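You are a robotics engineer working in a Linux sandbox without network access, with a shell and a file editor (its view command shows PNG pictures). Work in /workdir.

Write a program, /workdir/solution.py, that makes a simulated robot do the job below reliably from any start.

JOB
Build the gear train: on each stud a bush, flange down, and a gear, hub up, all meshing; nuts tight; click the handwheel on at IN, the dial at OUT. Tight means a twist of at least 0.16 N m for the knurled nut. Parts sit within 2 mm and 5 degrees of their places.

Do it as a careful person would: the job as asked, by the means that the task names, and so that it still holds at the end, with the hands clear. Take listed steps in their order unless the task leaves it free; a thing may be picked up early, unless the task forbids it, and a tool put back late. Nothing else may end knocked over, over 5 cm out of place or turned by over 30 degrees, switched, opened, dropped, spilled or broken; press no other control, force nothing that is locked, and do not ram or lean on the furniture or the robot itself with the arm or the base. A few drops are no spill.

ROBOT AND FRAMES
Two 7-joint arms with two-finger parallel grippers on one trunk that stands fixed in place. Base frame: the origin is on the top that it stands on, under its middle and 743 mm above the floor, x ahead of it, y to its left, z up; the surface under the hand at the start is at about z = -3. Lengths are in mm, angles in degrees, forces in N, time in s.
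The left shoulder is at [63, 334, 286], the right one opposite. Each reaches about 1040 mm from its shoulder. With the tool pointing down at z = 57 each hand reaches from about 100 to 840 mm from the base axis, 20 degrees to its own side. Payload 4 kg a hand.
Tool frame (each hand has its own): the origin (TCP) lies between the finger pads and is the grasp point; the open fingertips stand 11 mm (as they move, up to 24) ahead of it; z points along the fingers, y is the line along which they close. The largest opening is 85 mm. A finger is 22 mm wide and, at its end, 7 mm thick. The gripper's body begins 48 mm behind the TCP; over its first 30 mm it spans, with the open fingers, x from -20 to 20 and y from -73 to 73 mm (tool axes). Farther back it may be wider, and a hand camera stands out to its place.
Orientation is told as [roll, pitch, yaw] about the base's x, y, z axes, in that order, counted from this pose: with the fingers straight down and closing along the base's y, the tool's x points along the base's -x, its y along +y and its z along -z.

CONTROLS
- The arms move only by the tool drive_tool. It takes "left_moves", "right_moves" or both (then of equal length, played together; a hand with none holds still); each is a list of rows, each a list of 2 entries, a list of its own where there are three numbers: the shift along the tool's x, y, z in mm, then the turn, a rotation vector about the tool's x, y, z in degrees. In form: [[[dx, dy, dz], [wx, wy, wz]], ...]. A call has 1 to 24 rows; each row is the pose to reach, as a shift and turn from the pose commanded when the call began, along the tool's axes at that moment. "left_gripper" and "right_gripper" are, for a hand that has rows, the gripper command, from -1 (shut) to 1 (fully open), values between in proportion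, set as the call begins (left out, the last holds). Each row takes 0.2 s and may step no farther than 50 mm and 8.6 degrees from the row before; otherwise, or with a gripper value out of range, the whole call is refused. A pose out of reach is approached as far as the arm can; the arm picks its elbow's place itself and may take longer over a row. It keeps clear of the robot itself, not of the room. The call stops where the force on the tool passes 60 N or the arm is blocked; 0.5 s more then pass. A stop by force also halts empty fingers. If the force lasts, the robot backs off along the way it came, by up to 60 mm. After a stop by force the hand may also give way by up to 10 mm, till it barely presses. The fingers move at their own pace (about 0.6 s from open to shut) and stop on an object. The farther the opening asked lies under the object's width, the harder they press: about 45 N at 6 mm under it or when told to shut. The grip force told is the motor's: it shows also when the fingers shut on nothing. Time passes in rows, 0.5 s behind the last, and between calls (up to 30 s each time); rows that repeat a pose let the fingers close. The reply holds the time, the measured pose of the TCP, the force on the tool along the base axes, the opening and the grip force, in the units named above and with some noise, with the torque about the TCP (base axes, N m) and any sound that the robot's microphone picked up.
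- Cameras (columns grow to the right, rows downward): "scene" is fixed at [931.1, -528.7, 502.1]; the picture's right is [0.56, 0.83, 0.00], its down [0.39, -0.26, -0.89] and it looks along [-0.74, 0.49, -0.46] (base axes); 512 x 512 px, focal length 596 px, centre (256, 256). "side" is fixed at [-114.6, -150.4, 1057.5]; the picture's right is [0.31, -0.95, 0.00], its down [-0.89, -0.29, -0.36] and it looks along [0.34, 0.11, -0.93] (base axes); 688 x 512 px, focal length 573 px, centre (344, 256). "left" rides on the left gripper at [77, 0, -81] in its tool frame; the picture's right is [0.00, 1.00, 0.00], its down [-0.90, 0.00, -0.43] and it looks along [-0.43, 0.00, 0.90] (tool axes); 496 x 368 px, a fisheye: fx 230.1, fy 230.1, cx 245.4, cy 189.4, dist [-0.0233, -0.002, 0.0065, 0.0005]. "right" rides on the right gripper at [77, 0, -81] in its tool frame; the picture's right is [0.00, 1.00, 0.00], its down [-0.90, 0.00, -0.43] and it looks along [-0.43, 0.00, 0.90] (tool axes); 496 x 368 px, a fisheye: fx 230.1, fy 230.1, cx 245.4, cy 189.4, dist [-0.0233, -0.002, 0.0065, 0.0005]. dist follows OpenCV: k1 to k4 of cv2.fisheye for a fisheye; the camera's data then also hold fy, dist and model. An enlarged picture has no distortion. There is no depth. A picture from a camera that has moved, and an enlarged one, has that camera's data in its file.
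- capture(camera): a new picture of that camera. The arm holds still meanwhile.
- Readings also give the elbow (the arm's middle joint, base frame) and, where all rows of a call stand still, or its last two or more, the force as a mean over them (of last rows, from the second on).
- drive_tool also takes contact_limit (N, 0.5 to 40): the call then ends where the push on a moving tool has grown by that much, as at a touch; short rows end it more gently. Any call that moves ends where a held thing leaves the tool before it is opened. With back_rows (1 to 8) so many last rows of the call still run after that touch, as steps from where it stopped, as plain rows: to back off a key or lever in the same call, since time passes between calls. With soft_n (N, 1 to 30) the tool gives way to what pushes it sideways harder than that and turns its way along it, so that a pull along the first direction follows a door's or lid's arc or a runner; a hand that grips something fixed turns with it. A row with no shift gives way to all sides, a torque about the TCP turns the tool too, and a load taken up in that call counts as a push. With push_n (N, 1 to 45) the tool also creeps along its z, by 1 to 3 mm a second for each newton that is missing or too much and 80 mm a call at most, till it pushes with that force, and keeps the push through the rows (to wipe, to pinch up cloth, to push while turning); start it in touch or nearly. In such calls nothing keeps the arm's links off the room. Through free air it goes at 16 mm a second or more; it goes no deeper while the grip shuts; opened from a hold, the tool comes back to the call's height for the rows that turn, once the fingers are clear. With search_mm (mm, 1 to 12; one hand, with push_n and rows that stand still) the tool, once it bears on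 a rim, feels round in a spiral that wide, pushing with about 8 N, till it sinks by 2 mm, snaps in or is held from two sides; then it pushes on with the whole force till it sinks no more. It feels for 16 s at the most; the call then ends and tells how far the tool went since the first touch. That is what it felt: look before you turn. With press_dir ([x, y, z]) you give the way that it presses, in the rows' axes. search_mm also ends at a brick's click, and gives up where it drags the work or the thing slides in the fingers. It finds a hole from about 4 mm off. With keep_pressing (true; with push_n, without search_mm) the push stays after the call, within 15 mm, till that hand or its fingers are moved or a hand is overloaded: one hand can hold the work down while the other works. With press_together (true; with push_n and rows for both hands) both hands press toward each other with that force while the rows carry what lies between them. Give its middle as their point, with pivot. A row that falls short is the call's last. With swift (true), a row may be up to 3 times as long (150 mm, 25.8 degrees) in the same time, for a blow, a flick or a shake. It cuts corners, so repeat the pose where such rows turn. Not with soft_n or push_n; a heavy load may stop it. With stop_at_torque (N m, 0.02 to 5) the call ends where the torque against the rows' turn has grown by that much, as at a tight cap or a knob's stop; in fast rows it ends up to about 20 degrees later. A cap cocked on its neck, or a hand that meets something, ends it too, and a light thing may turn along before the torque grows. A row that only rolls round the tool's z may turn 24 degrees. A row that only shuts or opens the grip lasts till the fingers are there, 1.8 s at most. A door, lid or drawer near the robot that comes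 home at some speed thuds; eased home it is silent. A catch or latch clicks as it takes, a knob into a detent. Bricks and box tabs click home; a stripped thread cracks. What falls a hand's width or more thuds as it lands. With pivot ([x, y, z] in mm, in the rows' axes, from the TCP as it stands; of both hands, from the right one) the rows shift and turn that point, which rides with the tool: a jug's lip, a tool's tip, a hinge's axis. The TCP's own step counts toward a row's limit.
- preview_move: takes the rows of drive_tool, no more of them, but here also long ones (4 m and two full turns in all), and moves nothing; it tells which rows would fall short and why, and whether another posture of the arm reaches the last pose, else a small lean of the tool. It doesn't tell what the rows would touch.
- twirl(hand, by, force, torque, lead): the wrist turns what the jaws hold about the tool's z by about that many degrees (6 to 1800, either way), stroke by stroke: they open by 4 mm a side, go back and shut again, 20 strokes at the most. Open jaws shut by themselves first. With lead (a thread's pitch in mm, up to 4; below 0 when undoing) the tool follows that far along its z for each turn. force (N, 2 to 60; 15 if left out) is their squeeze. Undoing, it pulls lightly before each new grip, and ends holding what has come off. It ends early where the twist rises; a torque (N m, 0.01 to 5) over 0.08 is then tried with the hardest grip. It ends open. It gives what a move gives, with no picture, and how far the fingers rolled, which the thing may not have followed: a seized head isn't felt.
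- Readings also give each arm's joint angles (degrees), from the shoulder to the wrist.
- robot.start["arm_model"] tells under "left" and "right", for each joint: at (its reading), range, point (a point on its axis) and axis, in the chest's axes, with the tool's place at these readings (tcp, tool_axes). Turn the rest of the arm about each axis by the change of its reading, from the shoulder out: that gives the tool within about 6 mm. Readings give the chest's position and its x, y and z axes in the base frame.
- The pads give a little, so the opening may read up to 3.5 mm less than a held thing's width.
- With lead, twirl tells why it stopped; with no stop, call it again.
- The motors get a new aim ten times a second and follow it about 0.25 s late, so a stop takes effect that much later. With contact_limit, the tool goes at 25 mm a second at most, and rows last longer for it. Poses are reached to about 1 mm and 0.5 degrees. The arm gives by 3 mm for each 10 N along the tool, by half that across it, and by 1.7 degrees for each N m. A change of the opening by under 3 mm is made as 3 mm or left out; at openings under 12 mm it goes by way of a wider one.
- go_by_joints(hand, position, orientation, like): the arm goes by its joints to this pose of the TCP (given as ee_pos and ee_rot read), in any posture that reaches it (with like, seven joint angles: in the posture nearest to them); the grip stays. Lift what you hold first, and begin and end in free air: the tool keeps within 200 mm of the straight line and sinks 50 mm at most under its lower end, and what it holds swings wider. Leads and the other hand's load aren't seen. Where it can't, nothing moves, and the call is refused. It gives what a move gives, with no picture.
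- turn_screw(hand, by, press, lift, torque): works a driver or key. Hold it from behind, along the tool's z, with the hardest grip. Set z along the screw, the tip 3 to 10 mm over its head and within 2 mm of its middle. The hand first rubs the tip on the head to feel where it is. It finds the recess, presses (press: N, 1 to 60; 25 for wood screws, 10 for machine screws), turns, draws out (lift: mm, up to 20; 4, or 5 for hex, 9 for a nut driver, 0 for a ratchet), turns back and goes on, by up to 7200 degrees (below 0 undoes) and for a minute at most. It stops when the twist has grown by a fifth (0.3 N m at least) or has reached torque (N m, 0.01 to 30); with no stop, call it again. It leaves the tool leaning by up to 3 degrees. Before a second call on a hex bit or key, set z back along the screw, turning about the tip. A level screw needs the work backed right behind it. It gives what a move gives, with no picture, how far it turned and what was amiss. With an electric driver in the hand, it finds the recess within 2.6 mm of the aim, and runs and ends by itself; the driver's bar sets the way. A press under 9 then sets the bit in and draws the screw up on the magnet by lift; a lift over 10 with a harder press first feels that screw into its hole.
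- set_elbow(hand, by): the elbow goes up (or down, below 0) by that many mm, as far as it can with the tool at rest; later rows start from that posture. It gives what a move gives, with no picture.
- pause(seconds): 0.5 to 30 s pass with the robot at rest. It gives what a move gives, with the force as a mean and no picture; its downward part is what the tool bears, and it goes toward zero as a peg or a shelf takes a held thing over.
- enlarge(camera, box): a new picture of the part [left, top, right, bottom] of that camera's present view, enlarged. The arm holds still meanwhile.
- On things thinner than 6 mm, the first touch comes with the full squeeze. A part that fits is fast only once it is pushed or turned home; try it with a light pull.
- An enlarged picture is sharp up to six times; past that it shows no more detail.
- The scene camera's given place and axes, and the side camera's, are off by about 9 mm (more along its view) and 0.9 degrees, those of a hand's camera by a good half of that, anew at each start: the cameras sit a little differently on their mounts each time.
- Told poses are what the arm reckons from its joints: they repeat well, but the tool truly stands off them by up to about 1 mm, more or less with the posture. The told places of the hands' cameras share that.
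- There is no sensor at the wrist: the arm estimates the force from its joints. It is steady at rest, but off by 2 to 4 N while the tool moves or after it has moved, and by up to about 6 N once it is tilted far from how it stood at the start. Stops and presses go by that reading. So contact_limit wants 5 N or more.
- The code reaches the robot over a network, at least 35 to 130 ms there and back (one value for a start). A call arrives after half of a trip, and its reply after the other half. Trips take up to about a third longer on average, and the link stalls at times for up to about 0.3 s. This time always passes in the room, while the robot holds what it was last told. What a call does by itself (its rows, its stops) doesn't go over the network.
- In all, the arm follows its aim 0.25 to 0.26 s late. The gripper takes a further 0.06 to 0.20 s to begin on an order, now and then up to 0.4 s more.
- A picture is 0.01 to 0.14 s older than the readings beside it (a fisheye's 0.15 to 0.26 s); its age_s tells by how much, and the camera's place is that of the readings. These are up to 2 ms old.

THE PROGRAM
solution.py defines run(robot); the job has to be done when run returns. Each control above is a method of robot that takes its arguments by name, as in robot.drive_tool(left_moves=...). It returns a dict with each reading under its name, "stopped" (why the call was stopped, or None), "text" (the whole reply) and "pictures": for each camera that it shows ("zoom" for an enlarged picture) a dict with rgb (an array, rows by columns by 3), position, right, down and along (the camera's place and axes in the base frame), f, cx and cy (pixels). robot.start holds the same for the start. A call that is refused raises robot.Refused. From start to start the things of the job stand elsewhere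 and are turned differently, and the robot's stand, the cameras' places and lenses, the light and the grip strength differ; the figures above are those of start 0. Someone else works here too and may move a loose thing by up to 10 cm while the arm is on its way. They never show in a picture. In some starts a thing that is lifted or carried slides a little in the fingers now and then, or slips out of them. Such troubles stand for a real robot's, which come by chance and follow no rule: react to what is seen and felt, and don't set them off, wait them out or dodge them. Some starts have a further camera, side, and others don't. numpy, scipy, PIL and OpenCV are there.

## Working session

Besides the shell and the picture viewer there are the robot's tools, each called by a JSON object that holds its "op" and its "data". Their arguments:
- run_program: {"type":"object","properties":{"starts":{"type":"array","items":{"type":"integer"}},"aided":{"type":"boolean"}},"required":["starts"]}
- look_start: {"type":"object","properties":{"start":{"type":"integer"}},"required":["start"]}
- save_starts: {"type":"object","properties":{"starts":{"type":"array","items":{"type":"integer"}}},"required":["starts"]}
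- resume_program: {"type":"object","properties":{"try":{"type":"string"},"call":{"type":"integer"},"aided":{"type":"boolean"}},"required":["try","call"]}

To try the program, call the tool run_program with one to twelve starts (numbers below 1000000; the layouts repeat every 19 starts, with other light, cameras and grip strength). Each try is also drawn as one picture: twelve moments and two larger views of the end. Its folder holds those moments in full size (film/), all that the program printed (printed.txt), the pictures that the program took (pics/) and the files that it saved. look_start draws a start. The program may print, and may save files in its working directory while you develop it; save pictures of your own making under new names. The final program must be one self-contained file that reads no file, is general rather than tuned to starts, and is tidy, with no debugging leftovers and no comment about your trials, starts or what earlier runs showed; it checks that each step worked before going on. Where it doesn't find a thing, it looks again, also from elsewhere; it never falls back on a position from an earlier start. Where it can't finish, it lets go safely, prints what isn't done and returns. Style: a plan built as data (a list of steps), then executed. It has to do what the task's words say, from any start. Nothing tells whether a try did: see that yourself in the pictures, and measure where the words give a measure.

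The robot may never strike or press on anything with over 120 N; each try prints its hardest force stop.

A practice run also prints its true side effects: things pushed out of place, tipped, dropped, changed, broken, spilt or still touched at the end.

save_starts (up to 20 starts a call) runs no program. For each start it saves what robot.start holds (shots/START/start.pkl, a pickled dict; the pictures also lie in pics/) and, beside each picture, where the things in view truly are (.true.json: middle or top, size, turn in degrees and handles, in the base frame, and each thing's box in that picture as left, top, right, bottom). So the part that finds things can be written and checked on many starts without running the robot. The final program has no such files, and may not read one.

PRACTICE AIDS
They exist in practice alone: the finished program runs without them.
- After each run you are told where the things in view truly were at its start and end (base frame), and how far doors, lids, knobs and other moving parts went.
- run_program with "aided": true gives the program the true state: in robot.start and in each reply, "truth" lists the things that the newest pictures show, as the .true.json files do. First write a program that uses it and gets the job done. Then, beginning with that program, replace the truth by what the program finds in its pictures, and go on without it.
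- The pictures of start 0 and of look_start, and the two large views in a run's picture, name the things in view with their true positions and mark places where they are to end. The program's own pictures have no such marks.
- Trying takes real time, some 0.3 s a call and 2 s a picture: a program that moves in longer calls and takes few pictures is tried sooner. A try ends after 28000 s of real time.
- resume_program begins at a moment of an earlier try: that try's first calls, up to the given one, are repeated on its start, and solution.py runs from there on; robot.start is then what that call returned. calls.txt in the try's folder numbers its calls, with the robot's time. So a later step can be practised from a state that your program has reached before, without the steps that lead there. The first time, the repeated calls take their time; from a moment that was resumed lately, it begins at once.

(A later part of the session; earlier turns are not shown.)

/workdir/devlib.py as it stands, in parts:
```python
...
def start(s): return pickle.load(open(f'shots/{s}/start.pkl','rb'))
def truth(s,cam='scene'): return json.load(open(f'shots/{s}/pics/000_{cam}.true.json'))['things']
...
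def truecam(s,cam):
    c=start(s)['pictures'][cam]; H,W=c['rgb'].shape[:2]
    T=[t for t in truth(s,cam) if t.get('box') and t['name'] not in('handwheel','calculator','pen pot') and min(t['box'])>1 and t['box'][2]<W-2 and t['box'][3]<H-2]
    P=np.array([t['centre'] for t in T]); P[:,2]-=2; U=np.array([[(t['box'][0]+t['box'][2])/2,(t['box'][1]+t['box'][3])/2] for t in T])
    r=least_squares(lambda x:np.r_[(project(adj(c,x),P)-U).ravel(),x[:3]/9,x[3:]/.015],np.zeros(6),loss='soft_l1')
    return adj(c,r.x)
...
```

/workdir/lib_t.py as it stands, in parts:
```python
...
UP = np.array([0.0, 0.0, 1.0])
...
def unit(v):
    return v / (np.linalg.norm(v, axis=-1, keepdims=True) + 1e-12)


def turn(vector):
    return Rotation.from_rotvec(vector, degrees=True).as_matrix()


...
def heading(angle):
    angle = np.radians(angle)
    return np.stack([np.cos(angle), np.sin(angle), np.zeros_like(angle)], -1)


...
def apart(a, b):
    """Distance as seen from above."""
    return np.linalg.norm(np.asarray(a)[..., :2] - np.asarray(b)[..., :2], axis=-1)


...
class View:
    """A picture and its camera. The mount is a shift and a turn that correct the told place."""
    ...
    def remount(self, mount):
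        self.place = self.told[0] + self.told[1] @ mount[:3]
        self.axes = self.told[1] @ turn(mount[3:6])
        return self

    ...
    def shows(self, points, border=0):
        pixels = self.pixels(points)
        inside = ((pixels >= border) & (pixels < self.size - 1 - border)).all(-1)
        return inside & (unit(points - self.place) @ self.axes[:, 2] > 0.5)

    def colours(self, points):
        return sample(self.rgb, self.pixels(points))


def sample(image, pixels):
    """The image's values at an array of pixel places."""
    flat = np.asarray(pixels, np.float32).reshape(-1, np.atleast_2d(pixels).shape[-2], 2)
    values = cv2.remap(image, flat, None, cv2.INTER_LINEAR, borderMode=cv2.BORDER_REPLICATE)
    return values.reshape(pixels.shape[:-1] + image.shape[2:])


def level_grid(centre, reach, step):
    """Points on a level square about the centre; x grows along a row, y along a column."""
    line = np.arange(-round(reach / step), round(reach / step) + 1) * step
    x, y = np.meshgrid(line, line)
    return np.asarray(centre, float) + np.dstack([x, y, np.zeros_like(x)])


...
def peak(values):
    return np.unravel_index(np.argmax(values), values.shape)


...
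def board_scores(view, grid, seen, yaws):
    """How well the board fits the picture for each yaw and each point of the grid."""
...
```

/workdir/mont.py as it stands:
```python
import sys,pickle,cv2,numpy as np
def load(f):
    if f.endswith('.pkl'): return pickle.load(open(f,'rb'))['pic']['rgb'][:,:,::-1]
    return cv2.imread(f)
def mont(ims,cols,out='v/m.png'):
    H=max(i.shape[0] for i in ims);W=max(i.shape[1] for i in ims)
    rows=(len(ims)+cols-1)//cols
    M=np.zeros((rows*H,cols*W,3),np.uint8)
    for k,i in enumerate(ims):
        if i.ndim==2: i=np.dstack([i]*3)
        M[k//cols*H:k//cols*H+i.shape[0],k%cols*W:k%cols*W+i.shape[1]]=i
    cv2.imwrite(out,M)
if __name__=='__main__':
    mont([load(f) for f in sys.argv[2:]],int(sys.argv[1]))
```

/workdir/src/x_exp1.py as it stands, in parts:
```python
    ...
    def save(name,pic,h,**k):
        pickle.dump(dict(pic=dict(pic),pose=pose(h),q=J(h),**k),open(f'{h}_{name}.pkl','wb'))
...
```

View /workdir/v/m.png

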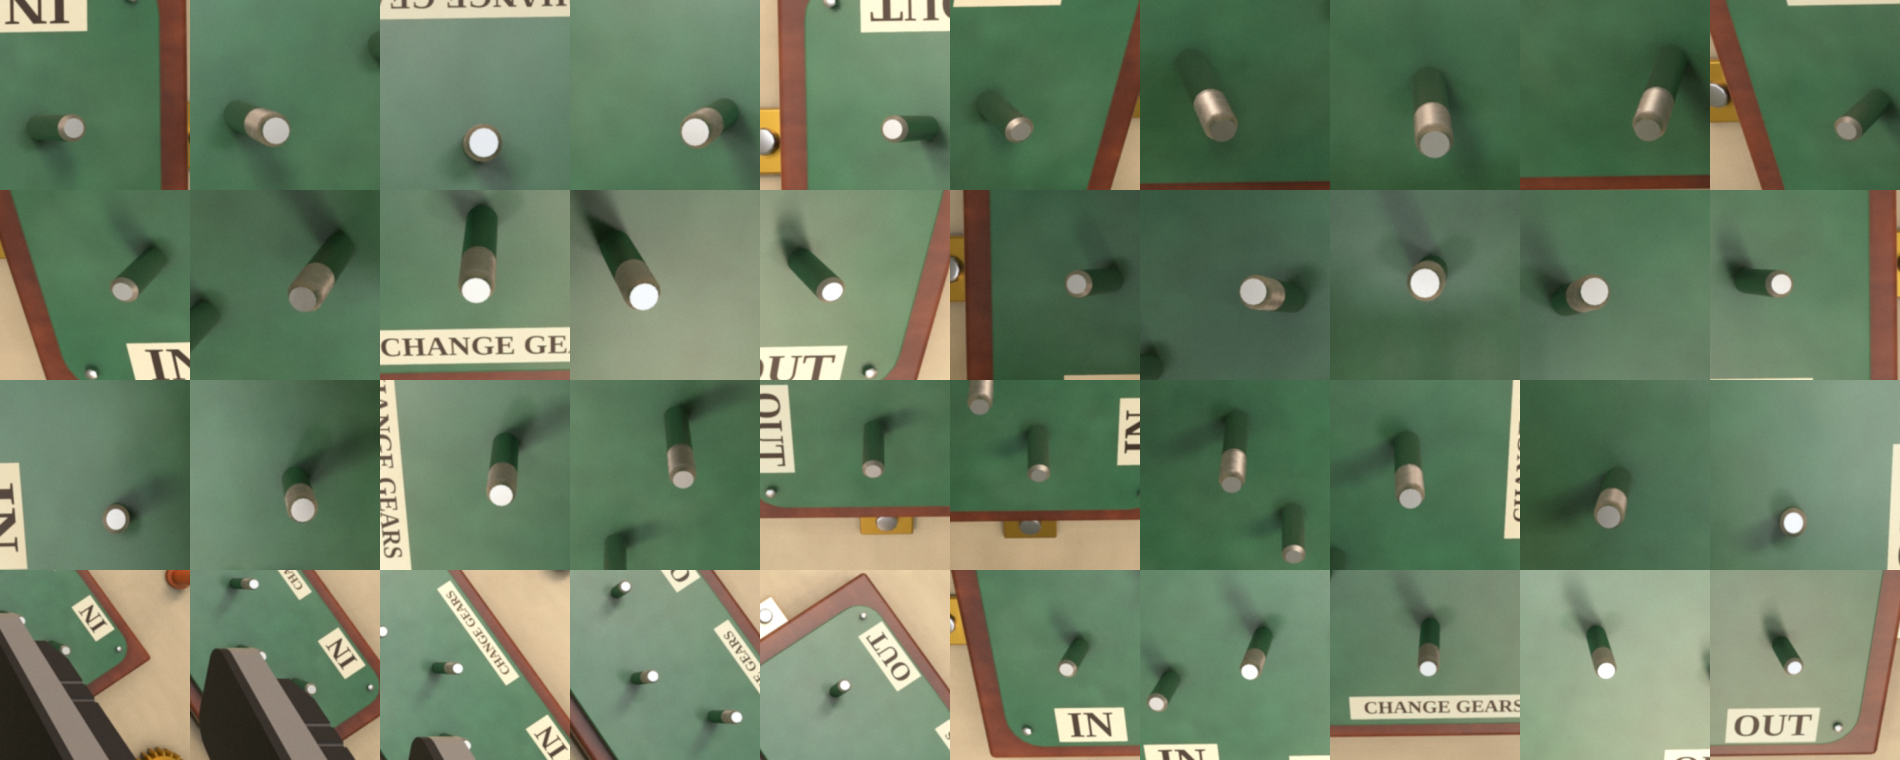

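```bash
cd /workdir; cat > src/f_fit.py <<'E'
# ---------------------------------------------------------------- fitting round shapes

def outline(shape, foot, axis, eye, count=72):
    """Points on the shape's edges that show from the eye, from its foot, and their directions."""
    sight = eye - foot
    across = unit(np.cross(axis, sight + [1e-3, 2e-3, 0]))
    angles = np.linspace(0, 2 * np.pi, count, endpoint=False)[:, None]
    spokes = np.cos(angles) * across + np.sin(angles) * np.cross(axis, across)
    points = [radius * spokes + height * axis for radius, height in shape.rings]
    directions = [np.cross(axis, spokes)] * len(points)
    slant = np.linalg.norm(np.cross(axis, unit(sight)))
    for (radius, low, high), side in itertools.product(shape.drums, (-1, 1)):
        heights = np.linspace(low, high, int((high - low) * slant * count / (6 * radius)) + 2)[1:-1]
        points.append(side * radius * across + heights[:, None] * axis)
        directions.append(np.tile(axis, (len(heights), 1)))
    points, directions = np.vstack(points), np.vstack(directions)
    rays = points[:, None] + unit(sight - points)[:, None] * np.geomspace(0.7, 45, 24)[:, None]
    height, radial = rays @ axis, np.linalg.norm(np.cross(rays, axis), axis=-1)
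    shown = np.ones(len(points), bool)
    for radius, low, high in shape.drums:
        shown &= ~((radial < radius - 0.02) & (height > low) & (height < high)).any(1)
    return points[shown], directions[shown]


def in_picture(view, points, directions):
    """Pixel places of edge points and the normals of the edges there."""
    pixels = view.pixels(points)
    along = unit(view.pixels(points + 0.1 * directions) - pixels)
    return pixels, along[:, ::-1] * [1, -1]


def magnification(view, place):
    """Pixels to the mm at a place, along the picture's less stretched direction."""
    across = unit(np.cross(place - view.place, view.axes[:, 2] + [1e-3, 0, 0]))
    return float(np.linalg.norm(view.pixels(place + across) - view.pixels(place)))


def slopes(view, blur):
    """Products of the colour gradients (xx, yy, xy); a step to twice the light gives about 0.5."""
    image = cv2.GaussianBlur(np.log(view.rgb + 25), (0, 0), blur)
    gx, gy = (cv2.Sobel(image, cv2.CV_32F, *order) * (2.5 * blur / 8) for order in ((1, 0), (0, 1)))
    return np.dstack([(gx * gx).mean(2), (gy * gy).mean(2), (gx * gy).mean(2)]).astype(np.float32)


def across_edge(products, normals):
    x, y = normals[..., 0], normals[..., 1]
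    return products[..., 0] * x * x + products[..., 1] * y * y + 2 * products[..., 2] * x * y


def agreement(products, normals):
    """1 where a clear edge runs as expected, -1 where it runs across, 0 where there is none."""
    total = products[..., 0] + products[..., 1]
    return (2 * across_edge(products, normals) - total) / (total + 0.07 ** 2)


def match(view, shape, foot, reach, axis=UP):
    """The level shift within the reach at which the shape fits best: its foot and its score."""
    scale = magnification(view, foot)
    step = max(0.3, 1 / scale, reach / 45)
    products = slopes(view, max(1.0, 0.8 * step * scale))
    points, directions = outline(shape, foot, axis, view.place, 40)
    pixels, normals = in_picture(view, foot + points, directions)
    grid = level_grid(foot, reach, step)
    middle = points.mean(0)
    shifts = view.pixels(grid + middle) - view.pixels(foot + middle)
    scores = agreement(sample(products, pixels + shifts[:, :, None]), normals).mean(-1)
    best = peak(scores * view.shows(grid + middle))
    return grid[best], float(scores[best])


def refine(view, shape, foot, axis=UP, sink=0.01, tilt=0.01):
    """Pulls the outline onto the edges next to it; the foot's height and the axis may give by
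    about sink and tilt. Returns foot, axis and the share of the outline that lies on edges."""
    scale = magnification(view, foot)
    products = slopes(view, max(1.0, 0.13 * scale))
    pivot = shape.rings[0][1] * axis
    spread = np.array([5, 5, sink, tilt, tilt, tilt])
    change = np.zeros(6)

    def moved(points, by):
        return foot + by[:3] + pivot + (points - pivot) @ turn(by[3:]).T

    points, directions = outline(shape, foot, axis, view.place)
    for reach in (0.8, 0.5, 0.35):
        pixels, normals = in_picture(view, moved(points, change), directions @ turn(change[3:]).T)
        offsets = np.linspace(-1, 1, 41) * max(reach * scale, 2)
        strips = sample(products, pixels[:, None] + offsets[:, None] * normals[:, None])
        strength = ndimage.gaussian_filter1d(across_edge(strips, normals[:, None]), 2, axis=1)
        best = strength.argmax(1)
        trust = agreement(strips[np.arange(len(best)), best], normals).clip(0) * (best % 40 > 0)
        edges = pixels + offsets[best, None] * normals

        def misses(by):
            return np.sum((view.pixels(moved(points, by)) - edges) * normals, 1) / scale

        change = least_squares(lambda by: np.r_[trust * misses(by) / 0.12, np.tile(by / spread, 9) / 3],
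                               change, loss="soft_l1", x_scale=np.minimum(spread, 1)).x
    share = np.mean((trust > 0.25) & (np.abs(misses(change)) < max(0.25, 1 / scale)))
    return moved(np.zeros(3), change), turn(change[3:]) @ axis, float(share)


E
cat src/a_head.py src/b_arm.py src/c_room.py src/d_view.py src/e_board.py src/f_fit.py > lib_t.py; cat > t_cal.py <<'E'
from devlib import *
from lib_t import *
import glob,time
from types import SimpleNamespace as NS
np.set_printoptions(precision=2,suppress=True,linewidth=160)
obs=[]
t=time.time()
for k in (0,1,2,3,4,5,7):
    row=[]
    for j in range(5):
        d=pickle.load(open(f'runs/006_start4/left_c{k}_s{j}.pkl','rb'));v=View(d['pic'])
        sh=NS(rings=[(2.8,0),(4,-1.6)],drums=[(4,-6,-1.6)])
        p,s=match(v,sh,d['P'],14);p2,_,q=refine(v,sh,p)
        obs.append((k,j,v,v.pixels(p2)));row.append(f'{s:.2f}/{q:.2f}')
    R=d['pose'][1];print(k,row,R.T@(v.place-d['pose'][0]))
print(time.time()-t)
def ba(obs,f=False):
    def res(x):
        o=[]
        for k,j,v,u in obs:
            v.remount(x[:6]);P=x[7:].reshape(5,3)[j]
            o.append(((v.pixels(P)-v.centre)*(1+x[6]*f)+v.centre-u)/magnification(v,P))
        return np.r_[np.ravel(o)/.2,x[:3]/4,x[3:6]/.4,x[6]]
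    r=least_squares(res,np.r_[np.zeros(7),np.ravel([(333,26,45),(374,45,57),(418,21,57),(465,48,57),(517,28,45)])])
    S=r.x[7:].reshape(5,3)
    print(r.x[:6],r.x[6]*100,S.ravel(),apart(S[1:],S[:-1]),(r.fun[:-7]*.2).std());return r
r=ba(obs);print((r.fun[:-7]*.2).reshape(-1,10))
ba(obs,True)
for ks in [(0,1,2),(1,2),(1,2,4),(1,4,5),(0,1,2,3),(2,3,4,7)]: ba([o for o in obs if o[0] in ks])
np.save('mount4.npy',r.x[:6])
E
python3 t_cal.py
```

```text
0 ['0.83/0.80', '0.81/0.51', '0.83/0.58', '0.76/0.52', '0.83/0.79'] [ 77.76   0.04 -82.11]
1 ['0.73/0.84', '0.60/0.59', '0.75/0.62', '0.69/0.78', '0.75/0.86'] [ 77.26   0.16 -82.33]
2 ['0.82/0.91', '0.70/0.63', '0.76/0.51', '0.72/0.52', '0.83/0.91'] [ 77.29   0.25 -82.13]
3 ['0.88/0.83', '0.83/0.53', '0.81/0.50', '0.71/0.48', '0.82/0.79'] [ 77.67   0.3  -81.88]
4 ['0.80/0.94', '0.73/0.53', '0.74/0.52', '0.75/0.53', '0.82/0.89'] [ 77.11  -0.14 -82.17]
5 ['0.70/0.86', '0.72/0.57', '0.78/0.58', '0.78/0.52', '0.84/0.99'] [ 77.4    0.26 -82.1 ]
7 ['0.83/0.79', '0.76/0.47', '0.73/0.44', '0.68/0.48', '0.80/0.82'] [ 77.56  -0.12 -82.14]
1.8998277187347412
[ 0.28 -4.82 -2.04 -0.16 -0.3   0.07] -7.464911879588291e-18 [334.06  29.81  46.01 374.17  49.24  58.68 416.69  25.59  58.48 461.87  52.47  58.62 514.64  32.03  46.08] [44.57 48.66 52.57 56.6 ] 0.18831073828000702
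[[-0.09 -0.09  0.28 -0.07  0.34 -0.06 -0.18  0.08  0.13  0.  ]
 [-0.07  0.12 -0.2  -0.23 -0.15  0.1   0.06 -0.23  0.07 -0.1 ]
 [ 0.02 -0.05 -0.09  0.04  0.2   0.02  0.08  0.23  0.06  0.14]
 [-0.02  0.14 -0.37 -0.11 -0.31  0.51  0.36 -0.25  0.09 -0.08]
 [-0.03  0.05  0.2   0.16  0.23  0.    0.11 -0.5   0.12 -0.16]
 [-0.13 -0.1  -0.18 -0.32 -0.24 -0.16 -0.23  0.14 -0.17 -0.04]
 [-0.29  0.08  0.13  0.23  0.16 -0.04 -0.02  0.3   0.13  0.22]]
[ 0.29 -4.81 -2.17 -0.17 -0.3   0.07] 1.2858108430468929 [335.15  29.84  46.04 374.77  49.05  58.66 416.79  25.69  58.52 461.43  52.24  58.63 513.56  32.04  46.12] [44.03 48.08 51.93 55.91] 0.185240988045385
[ 0.27 -3.56  1.15  0.21 -0.29  0.02] 5.528200332015515e-14 [335.63  29.78  46.19 375.24  48.98  59.03 416.84  25.78  58.52 461.06  52.25  58.77 513.05  32.21  46.29] [44.02 47.63 51.54 55.72] 0.1164370179832682
[-0.17  0.63  0.29  0.09 -0.16 -0.07] -6.0554870920131e-14 [340.03  29.72  57.03 377.52  48.13  69.23 417.1   26.07  68.73 459.31  51.49  68.99 508.69  32.48  57.15] [41.76 45.31 49.27 52.91] 0.04968911200115247
[-0.37 -4.19 -2.19  0.01 -0.1  -0.19] -2.491796690720833e-13 [333.94  29.33  46.02 373.98  49.02  58.94 416.58  25.5   58.62 461.77  52.79  59.04 514.68  32.6   46.1 ] [44.61 48.66 52.79 56.63] 0.09610348297582509
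[-0.12 -5.   -2.35 -0.18 -0.21  0.02] 4.973265160552575e-14 [333.81  29.59  45.83 373.91  49.06  58.86 416.62  25.34  58.46 462.13  52.39  58.94 514.82  32.03  46.19] [44.58 48.86 52.95 56.49] 0.0682821843327519
[ 0.18 -3.18  2.55  0.33 -0.27  0.09] -8.933112857503095e-18 [336.34  29.96  46.18 375.74  48.84  59.   416.98  25.97  58.46 460.73  51.94  58.74 512.34  32.08  46.31] [43.69 47.16 50.88 55.29] 0.14992989687596783
[ 0.45 -4.84 -2.09 -0.16 -0.3   0.11] -1.1751501535381663e-18 [334.18  29.95  45.87 374.23  49.21  57.91 416.79  25.75  58.51 462.04  52.54  58.54 514.84  32.03  45.9 ] [44.44 48.6  52.58 56.65] 0.17220299352466675
```

```bash
cd /workdir; cat > t_prof.py <<'E'
from devlib import *
from lib_t import *
from types import SimpleNamespace as NS
np.set_printoptions(precision=2,suppress=True,linewidth=160)
m=np.load('mount4.npy')
def V(n,mm=m): return View(pickle.load(open(f'runs/{n}.pkl','rb'))['pic'],mm)
def rz(v,foot,R,Z):
    pr=slopes(v,1.0);rs=np.arange(1.5,R,.1);zs=np.arange(Z[0],Z[1],.1);a=np.linspace(0,360,90,endpoint=False)
    out=np.zeros((len(zs),len(rs)))
    for i,z in enumerate(zs):
        P=(foot+rs[:,None,None]*heading(a)+[0,0,z]).reshape(-1,3);D=np.tile(heading(a+90),(len(rs),1))
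        px,n=in_picture(v,P,D);s=sample(pr,px)
        e=np.sqrt(np.sqrt(across_edge(s,n).clip(0)))*agreement(s,n).clip(0)
        out[i]=e.reshape(len(rs),-1).mean(1)
    pk=(out==ndimage.maximum_filter(out,(25,5)))&(out>.25*out.max())
    print(sorted([(round(float(out[i,j]),2),round(float(rs[j]),1),round(float(zs[i]),1)) for i,j in zip(*np.nonzero(pk))],reverse=True)[:8])
ims=[]
T=-2
for n,mm,P,rings,R,Z in [('003_start4/medium_train_gear',m,(531,215),[(7.4,21)],24,(-1,24)),('003_start4/knurled_nut',m,(441,196),[(4.5,16)],14,(-1,19)),('003_start4/dial',m,(663,264),[(20.3,20)],24,(-1,23)),('003_start4/gear_bush',m,(551,-133),[(4.5,24.5)],13,(-1,27)),('003_start4/handwheel',m,(160,157),[(25,18)],27,(5,25)),
   ('003_start4/sceneg',None,(803,107),[(7.4,21)],18,(-1,24)),('003_start4/scenedial',None,(663,264),[(20.3,20)],24,(-1,23)),('003_start4/scenehw',None,(160,157),[(25,18),(23,20)],27,(-2,25))]:
    v=V(n,mm);sh=NS(rings=rings,drums=[])
    p,s=match(v,sh,np.r_[P,T],6 if mm is not None else 50);p,_,q=refine(v,sh,p);print(n,p,s,q);rz(v,p,R,Z)
    a=unit(np.cross(UP,v.place-p))
    X,Zz=np.meshgrid(np.arange(-28,28,.125),np.arange(48,-12,-.125))
    im=v.colours(p+X[...,None]*a+Zz[...,None]*UP).astype(np.uint8)[:,:,::-1].copy()
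    for z in range(0,50,5): cv2.line(im,(0,(48-z)*8),(448,(48-z)*8),(255,255,0),1);cv2.putText(im,str(z),(0,(48-z)*8),0,.4,(255,255,255))
    for x in range(-25,26,5): cv2.line(im,((x+28)*8,0),((x+28)*8,480),(255,255,0),1)
    if mm is None: ims.append(im)
for k,j,P in [(0,2,(416.69,25.59,58.5)),(2,2,(416.69,25.59,58.5)),(5,2,(416.69,25.59,58.5)),(2,0,(334.06,29.81,46.01)),(5,4,(514.64,32.03,46.08))]:
    v=V(f'006_start4/left_c{k}_s{j}');p,_,q=refine(v,NS(rings=[(3.2 if j==2 else 2.8,0)],drums=[]),np.array(P));print(k,j,p,q);rz(v,p,6,(-30,2))
mont(ims,3)
E
python3 t_prof.py
```

```text
003_start4/medium_train_gear [531.6  215.46  -2.  ] 0.9692367882605522 0.75
[(0.6, 7.5, 21.1), (0.3, 21.3, 9.1), (0.26, 12.1, 20.3), (0.25, 2.2, 10.7), (0.22, 11.3, 21.7), (0.22, 5.2, 5.4), (0.21, 10.2, 15.9), (0.2, 9.3, 17.3)]
003_start4/knurled_nut [441.1  196.09  -2.  ] 0.9836299487013485 0.9861111111111112
[(0.72, 4.4, 15.7), (0.35, 11.1, 16.1), (0.24, 2.2, 11.3), (0.22, 11.7, 3.5), (0.18, 8.1, 9.3)]
003_start4/dial [663.13 265.02  -2.  ] 0.9882395935985453 1.0
[(0.8, 20.2, 20.0), (0.49, 22.0, 18.6), (0.33, 1.5, 18.2)]
003_start4/gear_bush [ 551.09 -132.3    -2.  ] 0.9902923979916555 0.75
[(0.83, 4.3, 24.3), (0.47, 6.2, 24.9), (0.47, 5.1, 22.5), (0.4, 5.3, 26.5), (0.38, 7.0, 23.5), (0.29, 10.3, 3.1), (0.26, 2.7, 21.1), (0.25, 6.9, 20.1)]
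003_start4/handwheel [159.62 157.1   -2.01] 0.8739746251642202 0.8611111111111112
[(0.44, 24.9, 17.8), (0.26, 23.2, 23.3), (0.13, 23.0, 19.8)]
003_start4/sceneg [802.1  108.87  -2.  ] 0.9701434383643048 0.9861111111111112
[(0.78, 7.4, 21.0), (0.51, 12.3, 20.4), (0.41, 11.3, 21.5), (0.34, 9.5, 23.0), (0.27, 9.1, 19.5), (0.25, 10.3, 18.5), (0.21, 16.7, 13.3), (0.21, 13.3, 9.1)]
003_start4/scenedial [658.43 269.31  -2.  ] 0.9501052078111438 0.9027777777777778
[(0.97, 20.5, 20.0), (0.61, 22.4, 18.7), (0.43, 2.9, 8.3), (0.36, 1.6, 20.6), (0.34, 2.2, 5.3), (0.32, 18.4, 18.4), (0.32, 5.1, 9.7), (0.32, 4.6, 9.4)]
003_start4/scenehw [188.39 161.29  -2.  ] 0.6991823248303282 0.2013888888888889
[(0.32, 2.7, 12.2), (0.32, 1.5, 11.1), (0.28, 2.1, 20.1), (0.28, 1.5, 19.0), (0.25, 10.8, 23.2), (0.25, 9.0, 16.4), (0.24, 23.7, 19.0), (0.24, 10.5, 17.0)]
0 2 [416.74  25.61  58.5 ] 1.0
[(0.69, 3.1, -0.4), (0.38, 4.0, -16.1), (0.25, 4.1, -4.4)]
2 2 [416.62  25.35  58.5 ] 1.0
[(0.68, 3.1, 0.0), (0.26, 4.1, -13.2), (0.18, 4.1, -29.7)]
5 2 [416.32  25.29  58.5 ] 1.0
[(0.56, 3.1, 0.0), (0.34, 4.1, -13.3), (0.29, 3.9, -1.7)]
2 0 [334.04  29.77  46.01] 1.0
[(0.45, 2.9, 0.0), (0.41, 4.0, -1.5), (0.19, 1.5, -5.5), (0.16, 4.1, -12.7), (0.13, 4.1, -9.6), (0.12, 4.0, -24.2)]
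5 4 [514.59  31.84  46.08] 1.0
[(0.68, 2.9, 0.1), (0.42, 3.6, -13.8), (0.34, 4.1, -21.4), (0.26, 4.0, -1.8), (0.18, 4.4, -9.0)]
```

View /workdir/v/m.png

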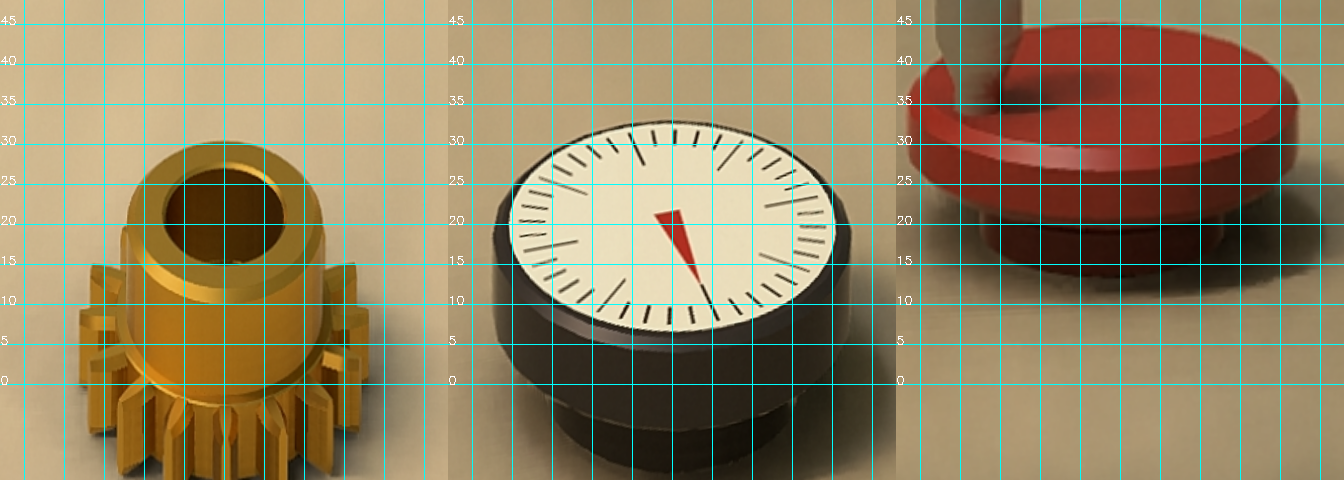

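```bash
cd /workdir; cat > t_bench.py <<'E'
from devlib import *
from lib_t import *
np.set_printoptions(precision=1,suppress=True,linewidth=160)
res=pickle.load(open('boards.pkl','rb'))
for s in list(range(19)):
    d=start(s);v=View(truecam(s,'side'));z=truth(s)[0]['foot_top_z'][0]
    c,yaw=res[s]
    grid=level_grid(np.r_[c[:2],z+22],230,2);yaws=yaw+np.arange(-4,4.1,.5)
    sc=board_scores(v,grid,v.shows(grid),yaws);k=peak(sc);c=grid[k[1:]]*[1,1,0]+[0,0,z];yaw=yaws[k[0]]
    best=[]
    for a in yaw+np.arange(-8,8,.25):
        tot=0;offs=[]
        for side,(h,l) in enumerate([(640,415),(415,640)]*2):
            n=heading(a+90*side);t=heading(a+90*side+90)
            o=np.arange(h-100,h+100,2.);P=c+o[:,None,None]*n+np.arange(-l,l,10)[:,None]*t
            L=np.log(v.colours(P)[...,1]+10);e=(np.clip(L[:-4]-L[4:],0,.6)*v.shows(P)[2:-2]).sum(1)
            tot+=e.max();offs.append(o[2+e.argmax()] if e.max()>8 else np.nan)
        best.append((tot,a-yaw,offs))
    b=max(best,key=lambda x:x[0]);print(s,c,yaw,b[1],np.array(b[2]),b[2][0]+b[2][2],b[2][1]+b[2][3])
E
python3 t_bench.py
```

```text
0 [251. -33.  -3.] 321.5 0.25 [634. 395.  nan 395.] nan 790.0
1 [275.   8.   0.] 184.0 -0.25 [640. 393. 634. 395.] 1274.0 788.0
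2 [ 303. -101.   -6.] 320.0 0.25 [636. 395. 634. 397.] 1270.0 792.0
3 [171.  35.  -3.] 273.0 0.25 [638. 397. 638. 393.] 1276.0 790.0
4 [425.  33.  -2.] 0.0 0.75 [634. 397. 638. 397.] 1272.0 794.0
5 [246. 172.  -6.] 270.0 0.5 [638. 395. 634. 393.] 1272.0 788.0
6 [395.  14.  -9.] 186.5 0.0 [638. 397. 638. 395.] 1276.0 792.0
7 [164. 120.  -3.] 264.0 0.25 [636. 395. 634. 393.] 1270.0 788.0
8 [220.  27.  -5.] 357.0 0.25 [636. 393. 636. 395.] 1272.0 788.0
9 [ 310. -130.   -4.] 313.0 -0.25 [ nan 395. 636. 397.] nan 792.0
10 [356. 155.  -6.] 232.0 -0.25 [634. 393. 640. 397.] 1274.0 790.0
11 [395.   9.  -3.] -1.5 0.75 [ nan 397. 636. 397.] nan 794.0
12 [ 289. -129.  -10.] 312.5 0.0 [636. 397. 636. 397.] 1272.0 794.0
13 [350. 147.  -5.] 271.5 0.5 [640. 397. 632. 397.] 1272.0 794.0
14 [301. 129.  -4.] 272.5 0.5 [640. 399. 642. 393.] 1282.0 792.0
15 [349.  99.  -6.] 265.5 0.25 [632. 393. 636. 397.] 1268.0 790.0
16 [351. 189.  -7.] 267.5 0.0 [638. 395.  nan 401.] nan 796.0
17 [365. 167.  -2.] 228.0 -0.25 [640. 393. 636. 397.] 1276.0 790.0
18 [222.  24.  -9.] 268.5 0.5 [636. 393.  nan 397.] nan 790.0
```

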